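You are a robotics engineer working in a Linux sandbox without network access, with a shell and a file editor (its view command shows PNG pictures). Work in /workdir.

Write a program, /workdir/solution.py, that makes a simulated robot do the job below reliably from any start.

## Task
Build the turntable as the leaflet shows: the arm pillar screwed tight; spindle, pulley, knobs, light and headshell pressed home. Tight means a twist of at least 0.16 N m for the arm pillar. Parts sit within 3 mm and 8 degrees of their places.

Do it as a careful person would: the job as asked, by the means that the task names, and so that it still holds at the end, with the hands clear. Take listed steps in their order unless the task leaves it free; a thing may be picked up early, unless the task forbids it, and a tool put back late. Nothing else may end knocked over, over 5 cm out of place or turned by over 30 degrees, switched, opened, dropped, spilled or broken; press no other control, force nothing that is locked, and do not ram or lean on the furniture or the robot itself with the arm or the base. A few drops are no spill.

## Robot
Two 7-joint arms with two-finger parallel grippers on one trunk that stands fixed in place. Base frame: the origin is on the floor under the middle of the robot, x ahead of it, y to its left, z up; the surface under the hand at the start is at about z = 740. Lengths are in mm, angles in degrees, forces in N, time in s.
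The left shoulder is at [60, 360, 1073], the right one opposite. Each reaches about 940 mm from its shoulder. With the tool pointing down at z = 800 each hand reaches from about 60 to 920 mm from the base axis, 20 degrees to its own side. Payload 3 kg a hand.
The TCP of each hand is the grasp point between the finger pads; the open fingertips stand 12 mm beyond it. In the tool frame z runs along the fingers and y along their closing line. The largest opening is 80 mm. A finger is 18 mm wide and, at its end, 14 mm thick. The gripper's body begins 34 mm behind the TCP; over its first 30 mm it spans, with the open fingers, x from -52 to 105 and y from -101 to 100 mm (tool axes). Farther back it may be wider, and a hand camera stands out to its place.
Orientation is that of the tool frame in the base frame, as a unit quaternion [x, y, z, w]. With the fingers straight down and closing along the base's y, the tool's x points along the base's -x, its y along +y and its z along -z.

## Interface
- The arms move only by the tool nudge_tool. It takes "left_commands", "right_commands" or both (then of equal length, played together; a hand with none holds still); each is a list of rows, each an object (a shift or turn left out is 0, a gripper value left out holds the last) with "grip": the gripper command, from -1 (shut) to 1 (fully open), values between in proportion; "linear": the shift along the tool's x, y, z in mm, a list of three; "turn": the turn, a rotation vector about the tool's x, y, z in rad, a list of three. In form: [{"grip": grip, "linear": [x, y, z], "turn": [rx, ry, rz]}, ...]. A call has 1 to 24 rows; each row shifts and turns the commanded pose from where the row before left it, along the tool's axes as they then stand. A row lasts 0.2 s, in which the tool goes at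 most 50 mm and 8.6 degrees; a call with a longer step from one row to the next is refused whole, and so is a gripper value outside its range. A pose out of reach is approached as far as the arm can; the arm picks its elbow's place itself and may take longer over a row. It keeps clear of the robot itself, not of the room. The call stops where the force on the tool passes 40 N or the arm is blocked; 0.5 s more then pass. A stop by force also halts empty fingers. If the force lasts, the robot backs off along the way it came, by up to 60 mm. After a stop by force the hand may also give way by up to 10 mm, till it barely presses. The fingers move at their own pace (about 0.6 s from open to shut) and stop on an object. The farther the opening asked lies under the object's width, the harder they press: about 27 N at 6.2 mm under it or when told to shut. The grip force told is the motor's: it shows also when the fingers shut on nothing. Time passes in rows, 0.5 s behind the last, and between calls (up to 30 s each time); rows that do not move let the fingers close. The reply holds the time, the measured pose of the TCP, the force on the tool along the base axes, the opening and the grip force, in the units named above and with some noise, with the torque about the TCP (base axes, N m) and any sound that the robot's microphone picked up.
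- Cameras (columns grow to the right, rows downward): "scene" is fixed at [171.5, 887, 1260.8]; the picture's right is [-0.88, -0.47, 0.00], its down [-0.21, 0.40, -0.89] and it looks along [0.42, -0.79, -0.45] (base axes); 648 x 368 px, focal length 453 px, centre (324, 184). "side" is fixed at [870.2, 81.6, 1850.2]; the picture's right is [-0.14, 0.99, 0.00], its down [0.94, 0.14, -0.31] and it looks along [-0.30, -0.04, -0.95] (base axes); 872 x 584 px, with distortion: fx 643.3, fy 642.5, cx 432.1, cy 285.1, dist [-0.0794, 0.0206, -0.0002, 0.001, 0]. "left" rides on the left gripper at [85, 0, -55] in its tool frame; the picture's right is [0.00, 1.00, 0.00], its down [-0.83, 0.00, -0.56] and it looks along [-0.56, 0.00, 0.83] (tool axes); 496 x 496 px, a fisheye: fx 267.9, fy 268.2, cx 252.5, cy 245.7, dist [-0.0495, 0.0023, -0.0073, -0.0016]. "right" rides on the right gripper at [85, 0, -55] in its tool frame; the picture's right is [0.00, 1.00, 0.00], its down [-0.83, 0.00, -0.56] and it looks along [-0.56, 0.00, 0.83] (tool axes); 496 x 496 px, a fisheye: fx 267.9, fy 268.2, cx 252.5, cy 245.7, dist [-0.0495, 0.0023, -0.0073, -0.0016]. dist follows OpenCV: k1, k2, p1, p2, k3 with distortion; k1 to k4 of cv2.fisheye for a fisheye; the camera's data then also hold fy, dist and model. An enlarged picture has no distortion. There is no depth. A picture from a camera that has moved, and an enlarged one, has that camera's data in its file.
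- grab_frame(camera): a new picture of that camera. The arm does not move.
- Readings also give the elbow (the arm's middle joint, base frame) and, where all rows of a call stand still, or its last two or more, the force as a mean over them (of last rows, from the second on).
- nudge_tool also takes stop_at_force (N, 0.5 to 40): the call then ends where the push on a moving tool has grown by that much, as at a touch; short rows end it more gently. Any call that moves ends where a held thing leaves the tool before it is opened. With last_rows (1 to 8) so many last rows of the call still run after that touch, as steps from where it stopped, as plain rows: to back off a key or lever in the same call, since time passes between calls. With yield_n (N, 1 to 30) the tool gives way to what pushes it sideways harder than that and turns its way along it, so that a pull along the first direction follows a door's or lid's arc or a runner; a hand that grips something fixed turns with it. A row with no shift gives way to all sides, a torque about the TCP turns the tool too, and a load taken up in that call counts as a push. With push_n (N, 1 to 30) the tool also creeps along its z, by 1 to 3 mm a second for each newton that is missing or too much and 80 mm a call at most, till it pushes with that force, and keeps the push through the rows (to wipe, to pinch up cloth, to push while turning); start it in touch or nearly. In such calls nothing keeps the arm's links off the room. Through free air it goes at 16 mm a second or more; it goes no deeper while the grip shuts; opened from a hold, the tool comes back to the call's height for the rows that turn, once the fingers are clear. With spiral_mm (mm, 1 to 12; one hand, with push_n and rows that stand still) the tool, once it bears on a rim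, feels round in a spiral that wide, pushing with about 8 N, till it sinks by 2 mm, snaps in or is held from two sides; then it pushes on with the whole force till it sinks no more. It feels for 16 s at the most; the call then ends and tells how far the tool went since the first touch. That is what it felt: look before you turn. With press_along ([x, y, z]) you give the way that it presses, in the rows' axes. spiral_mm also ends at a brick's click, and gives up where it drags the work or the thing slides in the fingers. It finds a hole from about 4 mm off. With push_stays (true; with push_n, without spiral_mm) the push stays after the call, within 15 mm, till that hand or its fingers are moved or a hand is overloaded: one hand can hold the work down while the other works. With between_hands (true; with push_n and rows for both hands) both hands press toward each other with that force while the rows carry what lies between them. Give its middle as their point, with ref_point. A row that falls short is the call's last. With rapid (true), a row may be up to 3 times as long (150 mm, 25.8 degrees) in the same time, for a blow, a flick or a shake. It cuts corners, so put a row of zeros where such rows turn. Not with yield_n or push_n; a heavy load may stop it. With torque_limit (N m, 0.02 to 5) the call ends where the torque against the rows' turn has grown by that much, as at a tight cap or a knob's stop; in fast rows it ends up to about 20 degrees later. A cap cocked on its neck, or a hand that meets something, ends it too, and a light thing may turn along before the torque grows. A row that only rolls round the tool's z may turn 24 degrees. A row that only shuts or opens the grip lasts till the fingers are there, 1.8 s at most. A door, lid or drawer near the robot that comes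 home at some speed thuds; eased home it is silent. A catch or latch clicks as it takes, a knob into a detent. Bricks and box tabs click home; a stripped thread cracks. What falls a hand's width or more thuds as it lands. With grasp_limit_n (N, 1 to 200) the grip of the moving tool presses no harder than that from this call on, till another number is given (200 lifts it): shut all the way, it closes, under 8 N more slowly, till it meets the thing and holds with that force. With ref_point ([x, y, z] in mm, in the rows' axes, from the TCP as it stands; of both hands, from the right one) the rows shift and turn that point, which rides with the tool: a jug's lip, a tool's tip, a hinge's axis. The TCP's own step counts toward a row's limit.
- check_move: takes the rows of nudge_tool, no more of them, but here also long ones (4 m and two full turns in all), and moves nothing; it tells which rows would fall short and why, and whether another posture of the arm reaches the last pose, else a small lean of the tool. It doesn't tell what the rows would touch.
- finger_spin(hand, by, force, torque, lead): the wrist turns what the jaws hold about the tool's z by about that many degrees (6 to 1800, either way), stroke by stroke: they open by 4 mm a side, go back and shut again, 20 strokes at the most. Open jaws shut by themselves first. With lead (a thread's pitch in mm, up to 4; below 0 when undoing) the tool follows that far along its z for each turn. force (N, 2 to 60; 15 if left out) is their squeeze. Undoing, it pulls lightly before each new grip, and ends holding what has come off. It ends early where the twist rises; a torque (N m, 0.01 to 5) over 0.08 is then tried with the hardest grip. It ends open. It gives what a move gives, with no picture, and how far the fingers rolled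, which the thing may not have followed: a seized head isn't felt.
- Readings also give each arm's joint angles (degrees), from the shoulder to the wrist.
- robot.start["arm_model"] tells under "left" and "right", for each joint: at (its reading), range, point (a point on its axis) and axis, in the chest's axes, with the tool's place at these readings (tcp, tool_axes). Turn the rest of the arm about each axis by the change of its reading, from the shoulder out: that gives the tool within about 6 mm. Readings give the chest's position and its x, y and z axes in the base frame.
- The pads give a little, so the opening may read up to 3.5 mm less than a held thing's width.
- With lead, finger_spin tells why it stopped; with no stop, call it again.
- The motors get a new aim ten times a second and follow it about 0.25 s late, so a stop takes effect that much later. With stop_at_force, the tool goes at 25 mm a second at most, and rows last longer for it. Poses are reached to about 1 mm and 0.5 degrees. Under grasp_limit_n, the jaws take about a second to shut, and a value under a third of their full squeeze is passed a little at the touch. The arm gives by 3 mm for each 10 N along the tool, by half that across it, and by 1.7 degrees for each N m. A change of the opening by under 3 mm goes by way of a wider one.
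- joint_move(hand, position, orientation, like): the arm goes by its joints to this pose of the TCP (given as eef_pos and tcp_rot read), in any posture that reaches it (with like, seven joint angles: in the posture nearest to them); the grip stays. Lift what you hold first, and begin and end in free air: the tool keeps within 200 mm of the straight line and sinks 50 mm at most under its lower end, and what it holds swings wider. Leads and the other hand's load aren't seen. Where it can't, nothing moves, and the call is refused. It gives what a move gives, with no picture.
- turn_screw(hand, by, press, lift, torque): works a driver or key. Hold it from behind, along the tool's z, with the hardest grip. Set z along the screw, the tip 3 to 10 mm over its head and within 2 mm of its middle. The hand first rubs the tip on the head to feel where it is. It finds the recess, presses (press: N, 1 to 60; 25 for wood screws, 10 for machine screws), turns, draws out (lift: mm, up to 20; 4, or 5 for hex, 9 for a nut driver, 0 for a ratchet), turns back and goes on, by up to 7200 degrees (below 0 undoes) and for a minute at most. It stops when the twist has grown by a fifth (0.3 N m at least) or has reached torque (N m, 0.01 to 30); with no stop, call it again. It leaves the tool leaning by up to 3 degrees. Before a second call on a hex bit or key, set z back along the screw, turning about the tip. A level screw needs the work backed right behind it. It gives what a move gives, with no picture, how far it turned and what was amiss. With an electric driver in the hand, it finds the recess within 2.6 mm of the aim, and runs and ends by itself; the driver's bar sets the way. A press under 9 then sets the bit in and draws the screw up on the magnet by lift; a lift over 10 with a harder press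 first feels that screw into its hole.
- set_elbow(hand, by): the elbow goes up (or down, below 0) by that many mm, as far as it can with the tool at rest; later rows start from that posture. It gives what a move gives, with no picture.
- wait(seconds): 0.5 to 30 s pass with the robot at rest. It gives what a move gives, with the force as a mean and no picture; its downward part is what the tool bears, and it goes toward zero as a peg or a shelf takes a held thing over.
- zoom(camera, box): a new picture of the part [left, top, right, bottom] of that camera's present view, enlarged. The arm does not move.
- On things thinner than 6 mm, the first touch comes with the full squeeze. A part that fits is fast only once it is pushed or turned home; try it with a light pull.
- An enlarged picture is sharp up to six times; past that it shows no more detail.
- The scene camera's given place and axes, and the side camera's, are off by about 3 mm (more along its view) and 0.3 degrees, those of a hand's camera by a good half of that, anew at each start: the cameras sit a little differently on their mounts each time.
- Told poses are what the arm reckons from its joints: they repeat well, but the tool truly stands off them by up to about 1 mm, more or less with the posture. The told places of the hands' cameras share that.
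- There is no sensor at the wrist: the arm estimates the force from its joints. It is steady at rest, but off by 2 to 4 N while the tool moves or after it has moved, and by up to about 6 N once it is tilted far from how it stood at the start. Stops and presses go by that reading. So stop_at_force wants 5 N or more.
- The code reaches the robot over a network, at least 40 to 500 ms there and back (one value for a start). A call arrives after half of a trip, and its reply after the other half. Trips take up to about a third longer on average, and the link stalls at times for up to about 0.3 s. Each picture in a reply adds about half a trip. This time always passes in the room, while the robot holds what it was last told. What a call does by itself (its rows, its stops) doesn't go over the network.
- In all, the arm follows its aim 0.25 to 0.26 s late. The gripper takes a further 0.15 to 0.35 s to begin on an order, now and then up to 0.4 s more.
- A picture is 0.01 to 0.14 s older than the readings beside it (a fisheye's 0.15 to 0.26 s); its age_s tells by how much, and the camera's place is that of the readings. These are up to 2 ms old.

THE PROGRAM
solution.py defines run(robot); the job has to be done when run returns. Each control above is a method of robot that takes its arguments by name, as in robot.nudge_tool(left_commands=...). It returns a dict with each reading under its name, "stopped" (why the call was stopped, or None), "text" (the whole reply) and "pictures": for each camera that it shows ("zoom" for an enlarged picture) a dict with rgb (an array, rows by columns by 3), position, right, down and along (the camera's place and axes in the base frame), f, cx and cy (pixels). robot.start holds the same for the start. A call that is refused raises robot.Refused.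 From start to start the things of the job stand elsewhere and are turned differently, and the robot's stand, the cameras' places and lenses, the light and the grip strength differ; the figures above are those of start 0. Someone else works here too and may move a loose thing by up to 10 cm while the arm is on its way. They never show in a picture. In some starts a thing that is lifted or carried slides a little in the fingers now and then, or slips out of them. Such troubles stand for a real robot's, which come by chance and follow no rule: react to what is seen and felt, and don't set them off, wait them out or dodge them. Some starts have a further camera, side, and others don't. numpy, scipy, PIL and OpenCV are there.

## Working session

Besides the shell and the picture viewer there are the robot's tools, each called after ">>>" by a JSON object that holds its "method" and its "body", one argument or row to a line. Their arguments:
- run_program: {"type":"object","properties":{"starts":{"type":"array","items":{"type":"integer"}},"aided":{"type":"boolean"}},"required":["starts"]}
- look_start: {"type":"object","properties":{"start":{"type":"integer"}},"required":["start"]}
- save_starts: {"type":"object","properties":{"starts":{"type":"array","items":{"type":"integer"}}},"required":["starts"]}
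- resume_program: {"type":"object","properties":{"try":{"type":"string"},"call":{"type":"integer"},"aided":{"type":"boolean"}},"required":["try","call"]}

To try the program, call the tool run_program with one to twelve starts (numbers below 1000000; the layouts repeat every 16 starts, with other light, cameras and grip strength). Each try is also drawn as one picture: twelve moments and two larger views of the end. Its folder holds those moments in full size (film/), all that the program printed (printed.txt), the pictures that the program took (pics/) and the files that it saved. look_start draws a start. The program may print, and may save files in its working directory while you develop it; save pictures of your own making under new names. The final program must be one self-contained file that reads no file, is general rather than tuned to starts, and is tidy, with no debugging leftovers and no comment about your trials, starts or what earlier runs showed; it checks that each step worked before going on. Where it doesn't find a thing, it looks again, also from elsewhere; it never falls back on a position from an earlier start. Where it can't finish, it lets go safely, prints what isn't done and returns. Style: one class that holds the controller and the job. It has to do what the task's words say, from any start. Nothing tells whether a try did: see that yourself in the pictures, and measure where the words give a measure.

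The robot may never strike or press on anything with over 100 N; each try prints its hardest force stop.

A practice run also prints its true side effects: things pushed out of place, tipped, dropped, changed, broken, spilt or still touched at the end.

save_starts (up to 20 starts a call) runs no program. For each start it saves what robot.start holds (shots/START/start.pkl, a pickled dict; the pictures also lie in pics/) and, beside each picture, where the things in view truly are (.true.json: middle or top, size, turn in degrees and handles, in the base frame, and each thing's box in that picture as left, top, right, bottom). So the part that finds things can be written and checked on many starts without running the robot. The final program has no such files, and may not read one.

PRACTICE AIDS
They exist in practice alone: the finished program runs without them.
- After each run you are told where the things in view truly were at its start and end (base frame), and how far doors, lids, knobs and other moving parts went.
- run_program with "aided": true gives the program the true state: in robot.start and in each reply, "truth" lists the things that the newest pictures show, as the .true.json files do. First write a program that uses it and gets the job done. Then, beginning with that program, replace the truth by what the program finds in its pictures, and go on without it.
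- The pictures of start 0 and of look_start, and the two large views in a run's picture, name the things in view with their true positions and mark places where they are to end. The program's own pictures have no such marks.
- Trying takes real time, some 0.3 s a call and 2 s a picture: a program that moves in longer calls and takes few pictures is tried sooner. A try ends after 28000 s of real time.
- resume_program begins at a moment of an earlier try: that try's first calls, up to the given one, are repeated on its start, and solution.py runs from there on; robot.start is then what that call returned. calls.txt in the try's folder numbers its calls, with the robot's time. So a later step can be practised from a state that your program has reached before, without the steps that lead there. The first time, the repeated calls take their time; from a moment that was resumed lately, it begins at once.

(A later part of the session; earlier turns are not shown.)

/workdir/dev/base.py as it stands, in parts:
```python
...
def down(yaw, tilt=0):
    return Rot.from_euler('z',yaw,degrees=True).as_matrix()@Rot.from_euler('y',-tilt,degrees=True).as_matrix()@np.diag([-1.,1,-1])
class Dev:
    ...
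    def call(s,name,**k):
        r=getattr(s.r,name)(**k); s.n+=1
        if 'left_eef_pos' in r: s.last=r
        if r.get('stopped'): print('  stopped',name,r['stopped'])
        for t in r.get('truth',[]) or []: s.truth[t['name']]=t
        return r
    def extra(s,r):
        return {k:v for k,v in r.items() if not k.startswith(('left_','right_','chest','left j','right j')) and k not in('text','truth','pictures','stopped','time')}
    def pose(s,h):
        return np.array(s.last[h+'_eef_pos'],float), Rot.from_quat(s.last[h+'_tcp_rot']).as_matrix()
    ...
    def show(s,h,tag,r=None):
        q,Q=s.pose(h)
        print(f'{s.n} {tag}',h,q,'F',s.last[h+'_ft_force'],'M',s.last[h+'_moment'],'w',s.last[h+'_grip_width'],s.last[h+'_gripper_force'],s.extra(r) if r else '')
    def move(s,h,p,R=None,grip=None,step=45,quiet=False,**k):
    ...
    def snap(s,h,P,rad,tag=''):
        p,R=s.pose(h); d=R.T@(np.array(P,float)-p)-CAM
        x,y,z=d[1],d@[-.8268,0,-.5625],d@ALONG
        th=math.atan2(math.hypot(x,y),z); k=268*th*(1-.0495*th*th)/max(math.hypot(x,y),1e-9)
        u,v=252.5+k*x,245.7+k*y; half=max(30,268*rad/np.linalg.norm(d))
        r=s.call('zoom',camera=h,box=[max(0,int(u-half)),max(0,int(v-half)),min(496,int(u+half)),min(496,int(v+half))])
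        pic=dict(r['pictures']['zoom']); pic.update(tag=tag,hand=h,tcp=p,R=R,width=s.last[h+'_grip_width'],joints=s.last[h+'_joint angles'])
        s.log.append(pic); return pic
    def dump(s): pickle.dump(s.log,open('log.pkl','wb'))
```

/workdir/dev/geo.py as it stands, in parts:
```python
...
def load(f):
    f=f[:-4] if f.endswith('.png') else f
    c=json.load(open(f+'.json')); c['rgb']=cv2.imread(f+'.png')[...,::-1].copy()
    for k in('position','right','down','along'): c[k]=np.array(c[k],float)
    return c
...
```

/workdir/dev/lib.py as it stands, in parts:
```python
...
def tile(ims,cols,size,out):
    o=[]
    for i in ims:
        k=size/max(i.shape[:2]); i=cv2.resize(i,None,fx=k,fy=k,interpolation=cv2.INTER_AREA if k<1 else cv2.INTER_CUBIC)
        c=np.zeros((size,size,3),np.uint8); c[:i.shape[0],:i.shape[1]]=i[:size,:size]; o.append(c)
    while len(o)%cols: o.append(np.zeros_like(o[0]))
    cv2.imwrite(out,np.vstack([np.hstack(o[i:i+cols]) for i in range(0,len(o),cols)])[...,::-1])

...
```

View /workdir/pics/m1.png

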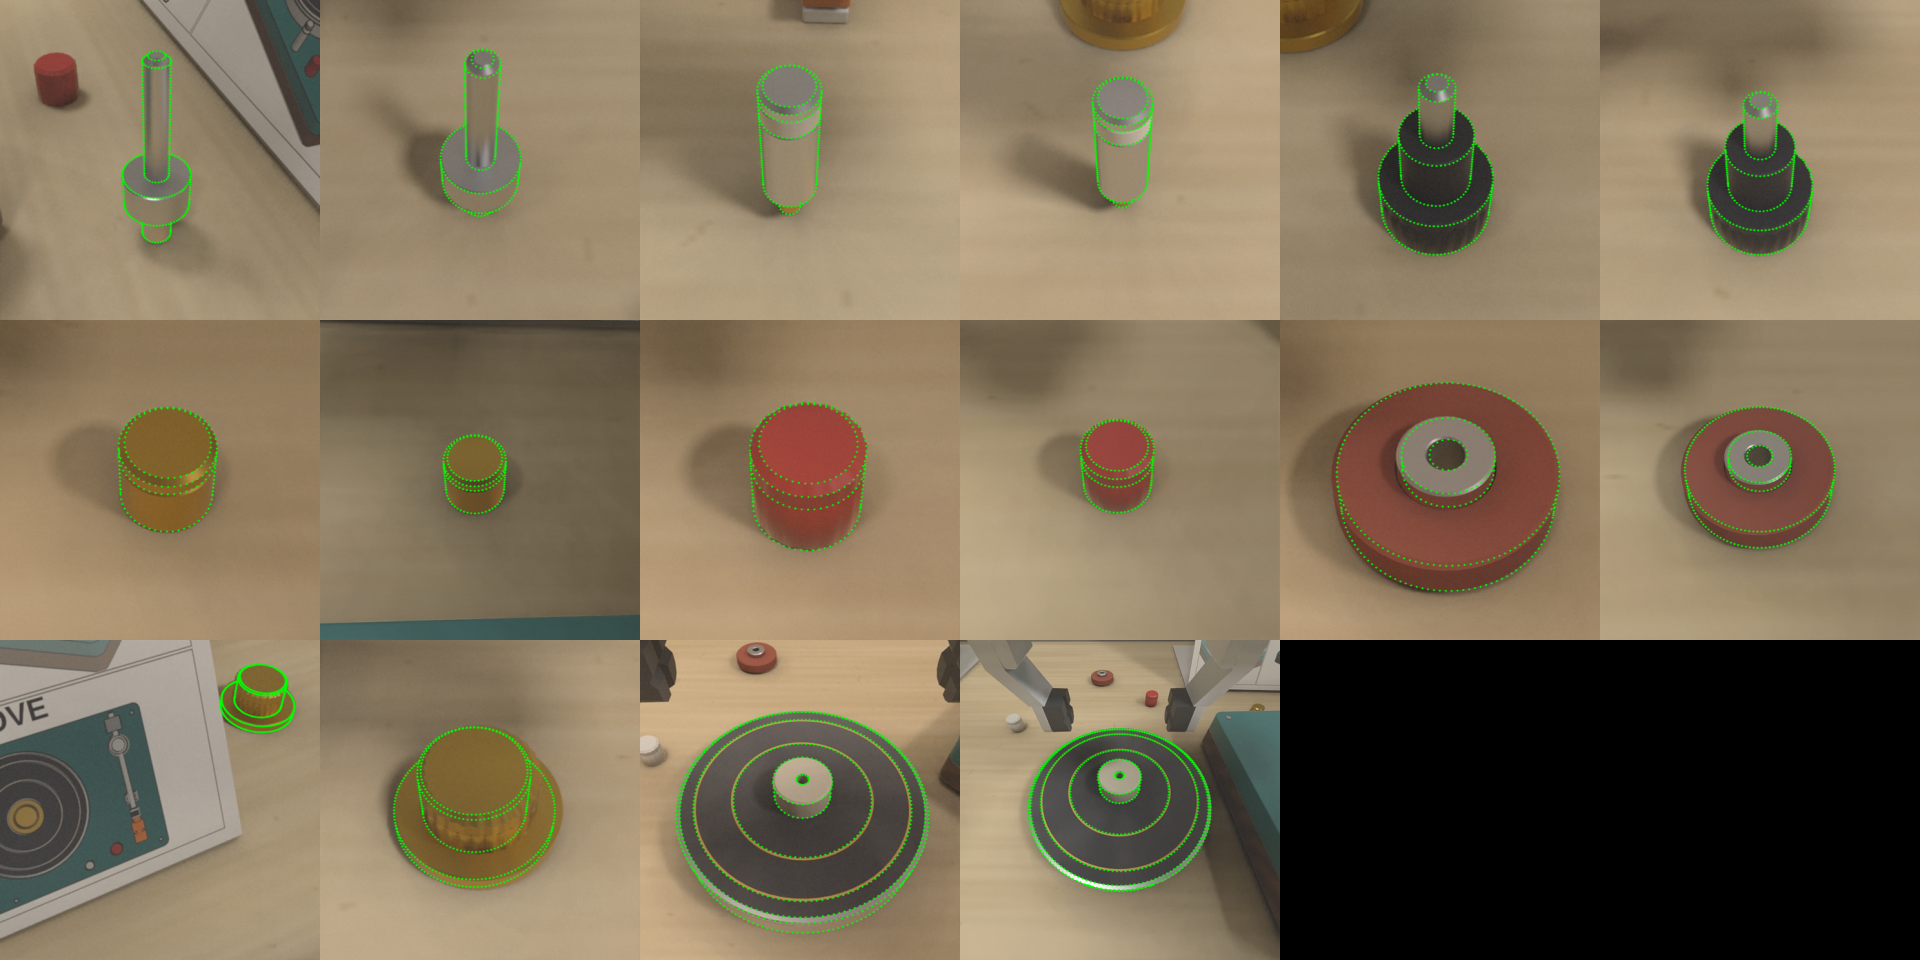

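```bash
cd /workdir; cat > dev/t5.py <<'E'
def run(robot):
    d=Dev(robot)
    d.call('nudge_tool',left_commands=[{'grip':0}],right_commands=[{'grip':0}])
    for h in('left','right'): d.snap(h,d.pose(h)[0]+[0,0,-2],40,'pads')
    # leaflet and holder
    d.move('right',[560,-300,1050],down(0),grip=1)
    d.move('left',[600,330,1000],down(-25,10),grip=1); d.snap('left',[900,60,860],290,'leaf')
    d.move('left',[800,400,1000],down(-75,15)); d.snap('left',[900,100,860],260,'leaf')
    d.move('left',[700,400,1000],down(50,10)); d.snap('left',[900,800,860],320,'leaf2')
    d.move('left',[560,300,1050],down(0))
    d.move('right',[600,-200,1000],down(20,10)); d.snap('right',[900,60,860],290,'leaf')
    d.move('right',[600,-150,930],down(0,-10)); d.snap('right',[647,-146,760],115,'holder')
    d.move('right',[647,-200,900],down(90,0)); d.snap('right',[647,-146,760],115,'holder')
    jobs={'left':[('platter',779,0)],'right':[('record weight',759,0),('spindle',798,0),('tonearm',782,1)]}
    for h,sg,o in(('left',1,'right'),('right',-1,'left')):
        d.move(h,[560,300*sg,1050],down(0))
        d.move(o,[560,-300*sg,1050],down(0))
        d.move(o,[560,-150*sg,1030],down(90*sg,56))
        for n,z,ori in jobs[h]:
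            for attempt in range(2):
                T=d.truth
                c=np.array(T[n]['centre'],float); yaw=T[n]['yaw']+90 if ori else 0
                if n=='tonearm': c[:2]+=35*np.array([np.cos(np.radians(yaw)),np.sin(np.radians(yaw))])
                print('==',n)
                R=down(yaw); g=[c[0],c[1],z]
                d.move(h,[c[0],c[1],900],R,grip=0.35,quiet=True)
                for dz in(70,45,25,0):
                    d.move(h,[c[0],c[1],z+dz],R,quiet=True,stop_at_force=10); d.snap(h,c,32 if n not in('platter','tonearm') else 90,n+':table'); print(dz,d.truth[n]['centre'])
                r=d.call('nudge_tool',**{h+'_commands':[{'grip':-1}]}); d.show(h,'shut',r)
                if d.last[h+'_grip_width']>3: break
            d.snap(h,c,32 if n not in('platter','tonearm') else 90,n+':held')
            d.move(h,[c[0],c[1],900],R,step=25)
            S=np.array([560,110*sg,1020.]); mid=S+[0,0,c[2]-z]; rad=max(T[n]['size'])*.55+3
            if n=='tonearm': mid[0]-=35
            d.move(h,S,down(-88*sg if n not in('tonearm',) else 0))
            d.snap(h,mid,rad,n+':own')
            d.move(o,[560,-110*sg,mid[2]+40],quiet=True); d.snap(o,mid,rad,n+':side')
            if n=='tonearm':
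                for k in(-55,45): d.snap(o,mid+[k,0,0],38,n+f':side{k}')
            d.move(o,[560,-70*sg,mid[2]-110],quiet=True); d.snap(o,mid,rad,n+':below')
            d.move(o,[560,-110*sg,mid[2]+40],quiet=True)
            if ori:
                d.move(h,S,down(-80)); d.snap(o,S,45,n+':side2')
                d.move(h,S,down(80)); d.snap(o,S,45,n+':side3'); break
            d.move(o,[560,-150*sg,1030],quiet=True)
            d.move(h,[c[0],c[1],900],R,quiet=True)
            d.move(h,[c[0],c[1],z+15],R,quiet=True)
            d.move(h,g,R,step=5,stop_at_force=8)
            r=d.call('nudge_tool',**{h+'_commands':[{'grip':0.4}]})
            d.move(h,[c[0],c[1],900],R,step=25,quiet=True)
        d.move(o,[560,-300*sg,1050],down(0))
    d.dump()
E
sed -i "s/return {k:v for k,v in r.items() if not k.startswith(('left_'/return {k:v for k,v in r.items() if not k.startswith(('stop','left_'/" dev/base.py
cat dev/base.py dev/t5.py > solution.py
```

```text
(no output)
```

>>> {"method": "run_program", "body": {
  "starts": [6],
  "aided": true
}}

```text
start 6: the program ran to its end; ended at 166 s after 125 calls; force stops 0; side effects: deck arm is still touched; picture: runs/008_start6/film.png
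truly, at the start (base frame, mm): turntable plinth middle [561.0, 80.0, 769.0], turned 171.0 degrees; idler wheel middle [768.0, 182.0, 747.0], turned -32.0 degrees; platter middle [585.0, 341.0, 760.0], turned 70.0 degrees; record weight middle [375.0, -113.0, 751.0], turned -83.0 degrees; arm rest middle [639.0, -117.0, 781.0], turned -76.0 degrees; tonearm middle [663.0, -173.0, 773.0], turned -76.0 degrees; counterweight middle [625.0, -255.0, 751.0], turned -126.0 degrees; spindle middle [459.0, -289.0, 776.0], turned -174.0 degrees; motor pulley middle [744.0, 368.0, 748.0], turned 56.0 degrees; arm pillar middle [723.0, -274.0, 766.0], turned 16.0 degrees; headshell middle [584.0, -315.0, 750.0], turned -58.0 degrees; stylus light middle [498.0, -277.0, 765.0], turned 116.0 degrees; volume knob middle [907.0, 315.0, 749.0], turned 79.0 degrees; pitch knob middle [737.0, 411.0, 749.0], turned -82.0 degrees; turntable parts holder middle [647.0, -146.0, 757.0], turned -76.0 degrees; leaflet middle [909.0, 60.0, 873.0], turned -90.0 degrees
truly, at the end (base frame, mm): turntable plinth middle [561.0, 80.0, 769.0], turned 171.0 degrees; idler wheel middle [768.0, 182.0, 747.0], turned -32.0 degrees; platter middle [564.0, 152.0, 804.0], turned -3.0 degrees; record weight middle [459.0, -112.0, 751.0], turned -16.0 degrees; arm rest middle [639.0, -117.0, 781.0], turned -76.0 degrees; tonearm middle [554.0, -146.0, 1010.0], turned -10.0 degrees; counterweight middle [625.0, -255.0, 751.0], turned -126.0 degrees; spindle middle [458.0, -289.0, 776.0], turned -174.0 degrees; motor pulley middle [744.0, 368.0, 748.0], turned 56.0 degrees; arm pillar middle [723.0, -274.0, 766.0], turned 16.0 degrees; headshell middle [584.0, -315.0, 750.0], turned -58.0 degrees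; stylus light middle [498.0, -277.0, 765.0], turned 116.0 degrees; volume knob middle [907.0, 315.0, 749.0], turned 79.0 degrees; pitch knob middle [737.0, 411.0, 749.0], turned -82.0 degrees; turntable parts holder middle [647.0, -146.0, 757.0], turned -76.0 degrees; yellow filter middle [535.0, 555.0, 748.0], turned -90.0 degrees
e right [ 560. -300. 1050.] err [0.3 1.1 1.2] 0.38 F [-0.1, -0.1, 1.6] w 79.9 [ -1.  -6.   8. 129.   1.  57.   6.] 
48 move left [ 560.  300. 1050.] err [-0.3  0.4  0.2] 0.23 F [0.1, 0.6, -1.4] w 55.4 [ 25.  -7. -18. 129.  -2.  57.   8.] 
49 move left [ 560.  150. 1030.] err [-0.3  0.1  1.4] 0.16 F [-0.8, -1.4, -0.4] w 55.4 [  42.    2.  -33.  130.   69.   63. -125.] 
== record weight
70 [375.0, -113.0, 751.0]
45 [375.0, -113.0, 751.0]
25 [375.0, -113.0, 751.0]
0 [375.0, -113.0, 751.0]
59 shut right [ 376.  -112.8  760. ] F [1.6, -0.8, 0.6] M [0.09, 0.12, -0.1] w 31.4 44.2 {}
61 move right [ 375. -113.  900.] err [0.2 0.8 0.7] 0.26 F [-2.0, -0.5, -2.9] w 31.4 [ 12.  -7.  28. 156.   6.  31.  34.] 
62 move right [ 560. -110. 1020.] err [ 1.  -0.2  1. ] 0.55 F [-0.1, -1.3, -1.5] w 31.4 [  8.   5.  18. 120.  -2.  55. -60.] 
  stopped nudge_tool stopped in row 11 (right hand): the held thing left the tool; the commanded pose is now the measured one
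72 move right [ 375. -113.  759.] err [ 1.2 -0.6 -0.3] 0.26 F [0.2, 0.2, 0.0] w 0.0 [ 24.  22.   8. 152. -26.   7.  58.] 
== spindle
70 [459.0, -289.0, 776.0]
45 [459.0, -289.0, 776.0]
25 [459.0, -289.0, 776.0]
0 [459.0, -289.0, 776.0]
84 shut right [ 460.5 -289.4  797.1] F [1.7, 1.6, 0.7] M [-0.08, 0.09, -0.02] w 6.3 44.0 {}
86 move right [ 459. -289.  900.] err [ 0.8  0.  -0.9] 0.43 F [0.1, -0.6, -0.9] w 6.3 [ -0.  -6.  11. 155.   3.  30.   8.] 
87 move right [ 560. -110. 1020.] err [-0.2 -0.2  0. ] 0.19 F [1.2, -0.1, -0.6] w 6.3 [ 10.   5.  17. 120.  -2.  55. -60.] 
97 move right [ 459. -289.  798.] err [ 1.4  0.3 -0.3] 0.66 F [-0.3, -0.6, 0.1] w 6.6 [  2.  14.   7. 154.  -8.  12.  16.] 
== tonearm
70 [663.0, -173.0, 773.0]
45 [663.0, -173.0, 773.0]
25 [663.0, -173.0, 773.0]
0 [663.0, -173.0, 773.0]
109 shut right [ 698.2 -164.1  782.8] F [-1.0, 0.2, 0.0] M [-0.03, 0.01, 0.03] w 22.4 44.4 {}
111 move right [ 697.  -164.5  900. ] err [ 0.5  0.7 -0.2] 0.39 F [-0.1, 0.4, 0.4] w 22.4 [  5.  32.  14. 100. -10.  49.   9.] 
112 move right [ 560. -110. 1020.] err [ 0.4 -0.8 -0.9] 0.34 F [-0.1, -0.8, -1.3] w 22.4 [  9.   5.  18. 120.  -2.  55.  28.] 
121 move right [ 560. -110. 1020.] err [ 0.  -0.4  0.1] 0.57 F [-1.1, -1.3, 0.5] w 22.4 [ 12.   5.  14. 120.  -2.  55. 107.] 
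123 move right [ 560. -110. 1020.] err [ 0.2 -0.7 -0.2] 0.23 F [-0.2, -0.9, -0.6] w 22.4 [  7.   5.  20. 120.  -2.  55. -52.] 
125 move left [ 560.  300. 1050.] err [-0.5  0.2  0.5] 0.26 F [-0.8, -2.2, -0.9] w 55.4 [ 22.  -6. -15. 129.  -2.  57.   8.]
```

```bash
cd /workdir; sed -n '/== platter/,/== record/p' runs/008_start6/printed.txt | cut -c1-200 | head -20
cat > /tmp/a.py <<'E'
import sys; sys.path.insert(0,'dev')
from lib import *
L=pickle.load(open('runs/008_start6/log.pkl','rb'))
S=[c for c in L if any(k in c['tag'] for k in(':own',':side',':below'))]
print([c['tag'] for c in S])
tile([(255*(c['rgb'][::-1,::-1]/255.)**.7).astype(np.uint8) for c in S],6,320,'pics/m1.png')
E
python3 /tmp/a.py
```

```text
== platter
70 [585.0, 341.0, 760.0]
45 [585.0, 341.0, 760.0]
25 [585.0, 341.0, 760.0]
0 [585.0, 341.0, 760.0]
30 shut left [584.2 340.2 779.1] F [-0.5, -1.0, -1.1] M [0.14, 0.08, 0.07] w 36.6 43.9 {}
32 move left [585. 341. 900.] err [-0.5 -0.5 -0.4] 0.16 F [0.0, -0.8, -5.5] w 36.6 [ 24.  12. -22. 132.   7.  37.  -3.] 
33 move left [ 560.  110. 1020.] err [-0.7 -0.1  0.6] 0.41 F [-1.0, -0.1, 0.5] w 0.0 [ 32.   5.  -6. 120.   0.  55. -62.] {'heard': 'thud'}
  stopped nudge_tool stopped in row 1 (left hand): the held thing left the tool; the commanded pose is now the measured one
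43 move left [585. 341. 779.] err [-0.4 -0.3  0.3] 0.26 F [-0.3, -1.5, 0.5] w 0.0 [ 18.  29. -14. 130.  17.  22. -10.] 
46 move right [ 560. -300. 1050.] err [0.4 1.1 1.1] 0.28 F [0.3, 0.4, 0.7] w 79.9 [ -1.  -6.   8. 129.   1.  57.   7.] 
47 move right [ 560. -300. 1050.] err [0.3 1.1 1.2] 0.38 F [-0.1, -0.1, 1.6] w 79.9 [ -1.  -6.   8. 129.   1.  57.   6.] 
48 move left [ 560.  300. 1050.] err [-0.3  0.4  0.2] 0.23 F [0.1, 0.6, -1.4] w 55.4 [ 25.  -7. -18. 129.  -2.  57.   8.] 
49 move left [ 560.  150. 1030.] err [-0.3  0.1  1.4] 0.16 F [-0.8, -1.4, -0.4] w 55.4 [  42.    2.  -33.  130.   69.   63. -125.] 
== record weight
['platter:own', 'platter:side', 'platter:below', 'record weight:own', 'record weight:side', 'record weight:below', 'spindle:own', 'spindle:side', 'spindle:below', 'tonearm:own', 'tonearm:side', 'tonearm:side-55', 'tonearm:side45', 'tonearm:below', 'tonearm:side2', 'tonearm:side3']
```

View /workdir/pics/m1.png

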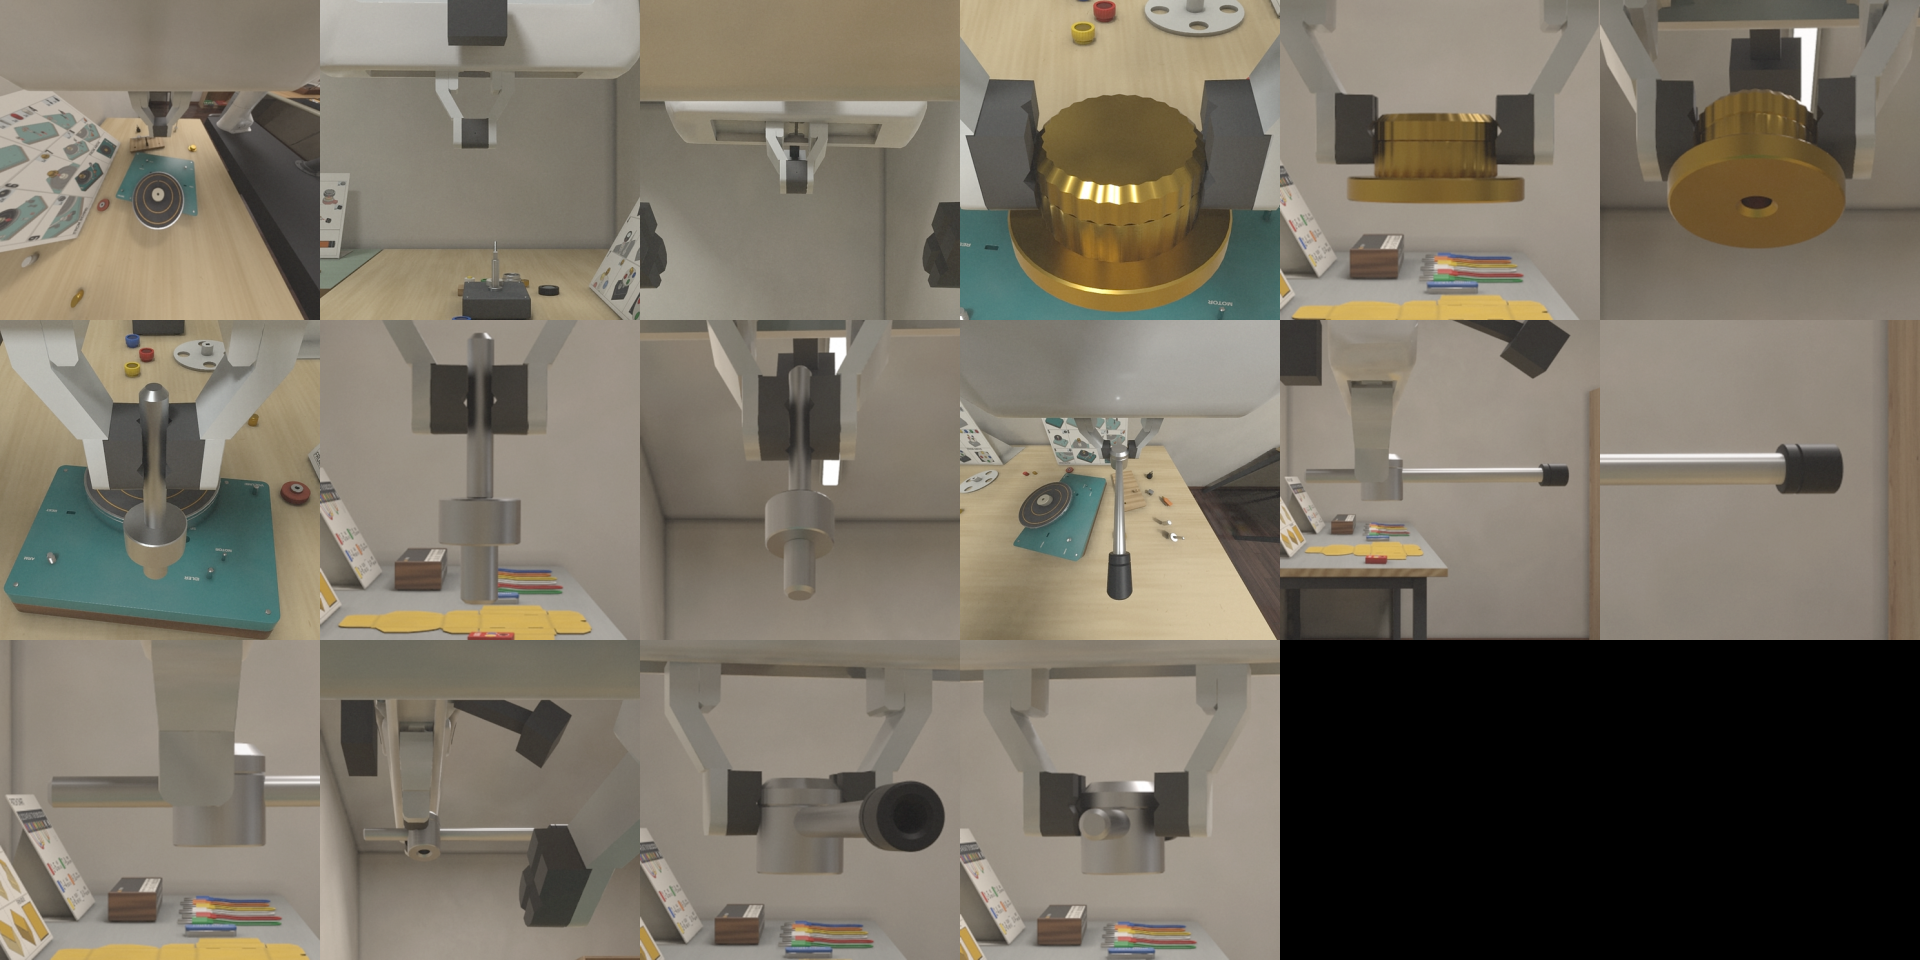

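```bash
cd /workdir; ls; ls dev runs; wc -l dev/*.py; cat dev/p0_head.py dev/p1_geom.py
```

```text
dev
pics
runs
shots
solution.py
start0
truth16.pkl
dev:
base.py
geo.py
lib.py
mont.py
p0_head.py
p1_geom.py
p2_vis.py
plinth_ba.py
t1.py
t2.py
t3.py
t4.py
t5.py

runs:
002_start0
003_start0
004_start0
005_start0
006_start0
007_start11
008_start6
   57 dev/base.py
   36 dev/geo.py
   57 dev/lib.py
   13 dev/mont.py
   10 dev/p0_head.py
  142 dev/p1_geom.py
  141 dev/p2_vis.py
   24 dev/plinth_ba.py
   16 dev/t1.py
   29 dev/t2.py
   29 dev/t3.py
   36 dev/t4.py
   52 dev/t5.py
  642 total
import itertools
import math
from types import SimpleNamespace as Data

import cv2
import numpy as np
from numpy.linalg import inv, norm
from scipy.spatial.transform import Rotation

RAY_STEPS = np.r_[0.3:4:0.4, 4:30:1.2, 30:130:2.5]

# ---------------------------------------------------------------- poses and solids

def pose(position=(0, 0, 0), rotation=None):
    """A 4 x 4 pose from a position and a rotation matrix."""
    result = np.eye(4)
    result[:3, 3] = position
    if rotation is not None:
        result[:3, :3] = rotation
    return result


def turn(axis, degrees):
    """The rotation matrix of a turn about x, y or z."""
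    return Rotation.from_euler(axis, degrees, degrees=True).as_matrix()


def upright(x, y, z, yaw=0.0):
    return pose((x, y, z), turn("z", yaw))


def shifted(where, offset):
    """The pose moved by an offset in the base frame."""
    return pose(where[:3, 3] + offset, where[:3, :3])


def apply(where, points):
    return np.asarray(points, float) @ where[:3, :3].T + where[:3, 3]


def yaw_of(where):
    return math.degrees(math.atan2(where[1, 0], where[0, 0]))


def lean_of(where):
    """The angle between a pose's z axis and the vertical."""
    return math.degrees(math.acos(np.clip(where[2, 2], -1, 1)))


def wrap(degrees):
    return (degrees + 180.0) % 360.0 - 180.0


def unit(vectors):
    return vectors / np.maximum(norm(vectors, axis=-1, keepdims=True), 1e-9)


def lathe(profile, at=(0, 0, 0), axis="z"):
    """A round solid from (radius, height) pairs; its axis runs along z or y through a point."""
    radius, height = np.array(profile, float).T
    frame = pose(at, turn("x", -90) if axis == "y" else None)
    return Data(kind="lathe", frame=frame, radius=radius, height=height + 1e-6 * np.arange(len(height)))


def ring(radius, at, axis="z"):
    """A circle drawn on a face, such as the mouth of a hole."""
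    return lathe([(radius, 0)], at, axis)


def box(xs, ys, zs, corner=1.0):
    """A block from its three spans; its edges are trusted up to `corner` from their ends."""
    low, high = np.array([xs, ys, zs], float).T
    return Data(kind="box", frame=pose((low + high) / 2), half=(high - low) / 2, corner=corner)


def inside(solid, points, margin):
    """Which points lie deeper than the margin within a solid."""
    local = (points - solid.frame[:3, 3]) @ solid.frame[:3, :3]
    if solid.kind == "box":
        return (np.abs(local) < solid.half - margin).all(-1)
    radius = np.minimum(*(np.interp(local[..., 2] + step, solid.height, solid.radius, 0, 0)
                          for step in (-margin, margin)))
    return np.hypot(local[..., 0], local[..., 1]) < radius - margin


def solid_edges(solid, eye, spacing):
    """Points and tangents along the creases of a solid and its outline as seen from the eye."""
    points, tangents = [], []

    def line(start, end, trim):
        length = norm(end - start)
        if length > 2 * trim + 0.5:
            count = max(2, int((length - 2 * trim) / spacing))
            points.append(start + np.outer(np.linspace(trim, length - trim, count) / length, end - start))
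            tangents.append(np.tile((end - start) / length, (count, 1)))

    if solid.kind == "box":
        for along, a, b in itertools.product(range(3), (-1, 1), (-1, 1)):
            end = np.roll([1, a, b], along) * solid.half
            line(end * np.roll([-1, 1, 1], along), end, solid.corner)
    else:
        for radius, height in zip(solid.radius, solid.height):
            angle = np.linspace(0, 2 * np.pi, max(14, int(2 * np.pi * radius / spacing)), endpoint=False)
            points.append(np.c_[radius * np.cos(angle), radius * np.sin(angle), 0 * angle + height])
            tangents.append(np.c_[-np.sin(angle), np.cos(angle), 0 * angle])
        eye = apply(inv(solid.frame), eye)
        for r0, r1, z0, z1 in zip(solid.radius, solid.radius[1:], solid.height, solid.height[1:]):
            cosine = (r0 + (r1 - r0) * (eye[2] - z0) / (z1 - z0)) / max(math.hypot(eye[0], eye[1]), 1e-6)
            if z1 - z0 > 2 and abs(cosine) < 1:
                for side in (-1, 1):
                    angle = math.atan2(eye[1], eye[0]) + side * math.acos(cosine)
                    out = np.array([math.cos(angle), math.sin(angle), 0])
                    line(r0 * out + (0, 0, z0), r1 * out + (0, 0, z1), 0.5)
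    if not points:
        return np.zeros((0, 3)), np.zeros((0, 3))
    return apply(solid.frame, np.vstack(points)), np.vstack(tangents) @ solid.frame[:3, :3].T


def moved(shape, where):
    """A list of solids carried to a pose."""
    return [Data(**{**vars(solid), "frame": where @ solid.frame}) for solid in shape]


def hidden(points, eye, shape):
    """Which points have a solid between them and the eye."""
    rays = points[:, None] + unit(eye - points)[:, None] * RAY_STEPS[:, None]
    result = np.zeros(len(points), bool)
    for solid in shape:
        if solid.kind == "box" or len(solid.radius) > 1:
            result |= inside(solid, rays, 0.08).any(1)
    return result


def skin(shape, spacing):
    """A cloud of points over the surfaces of a shape."""
    clouds = []
    for solid in shape:
        if solid.kind == "box":
            grid = np.meshgrid(*(np.linspace(-h, h, 2 + int(2 * h / spacing)) for h in solid.half))
            local = np.stack(grid, -1).reshape(-1, 3)
            local = local[(np.abs(local) > solid.half - 1e-6).any(1)]
        elif len(solid.radius) > 1:
            corners = np.c_[np.r_[0, solid.radius, 0], np.r_[solid.height[0], solid.height, solid.height[-1]]]
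            profile = np.vstack([np.linspace(a, b, 2 + int(norm(b - a) / spacing))[1:]
                                 for a, b in zip(corners, corners[1:])])
            local = np.array([(r * math.cos(a), r * math.sin(a), z) for r, z in profile
                              for a in np.linspace(0, 2 * np.pi, 8 + int(6 * r / spacing), endpoint=False)])
        else:
            continue
        clouds.append(apply(solid.frame, local))
    return np.vstack(clouds)
```

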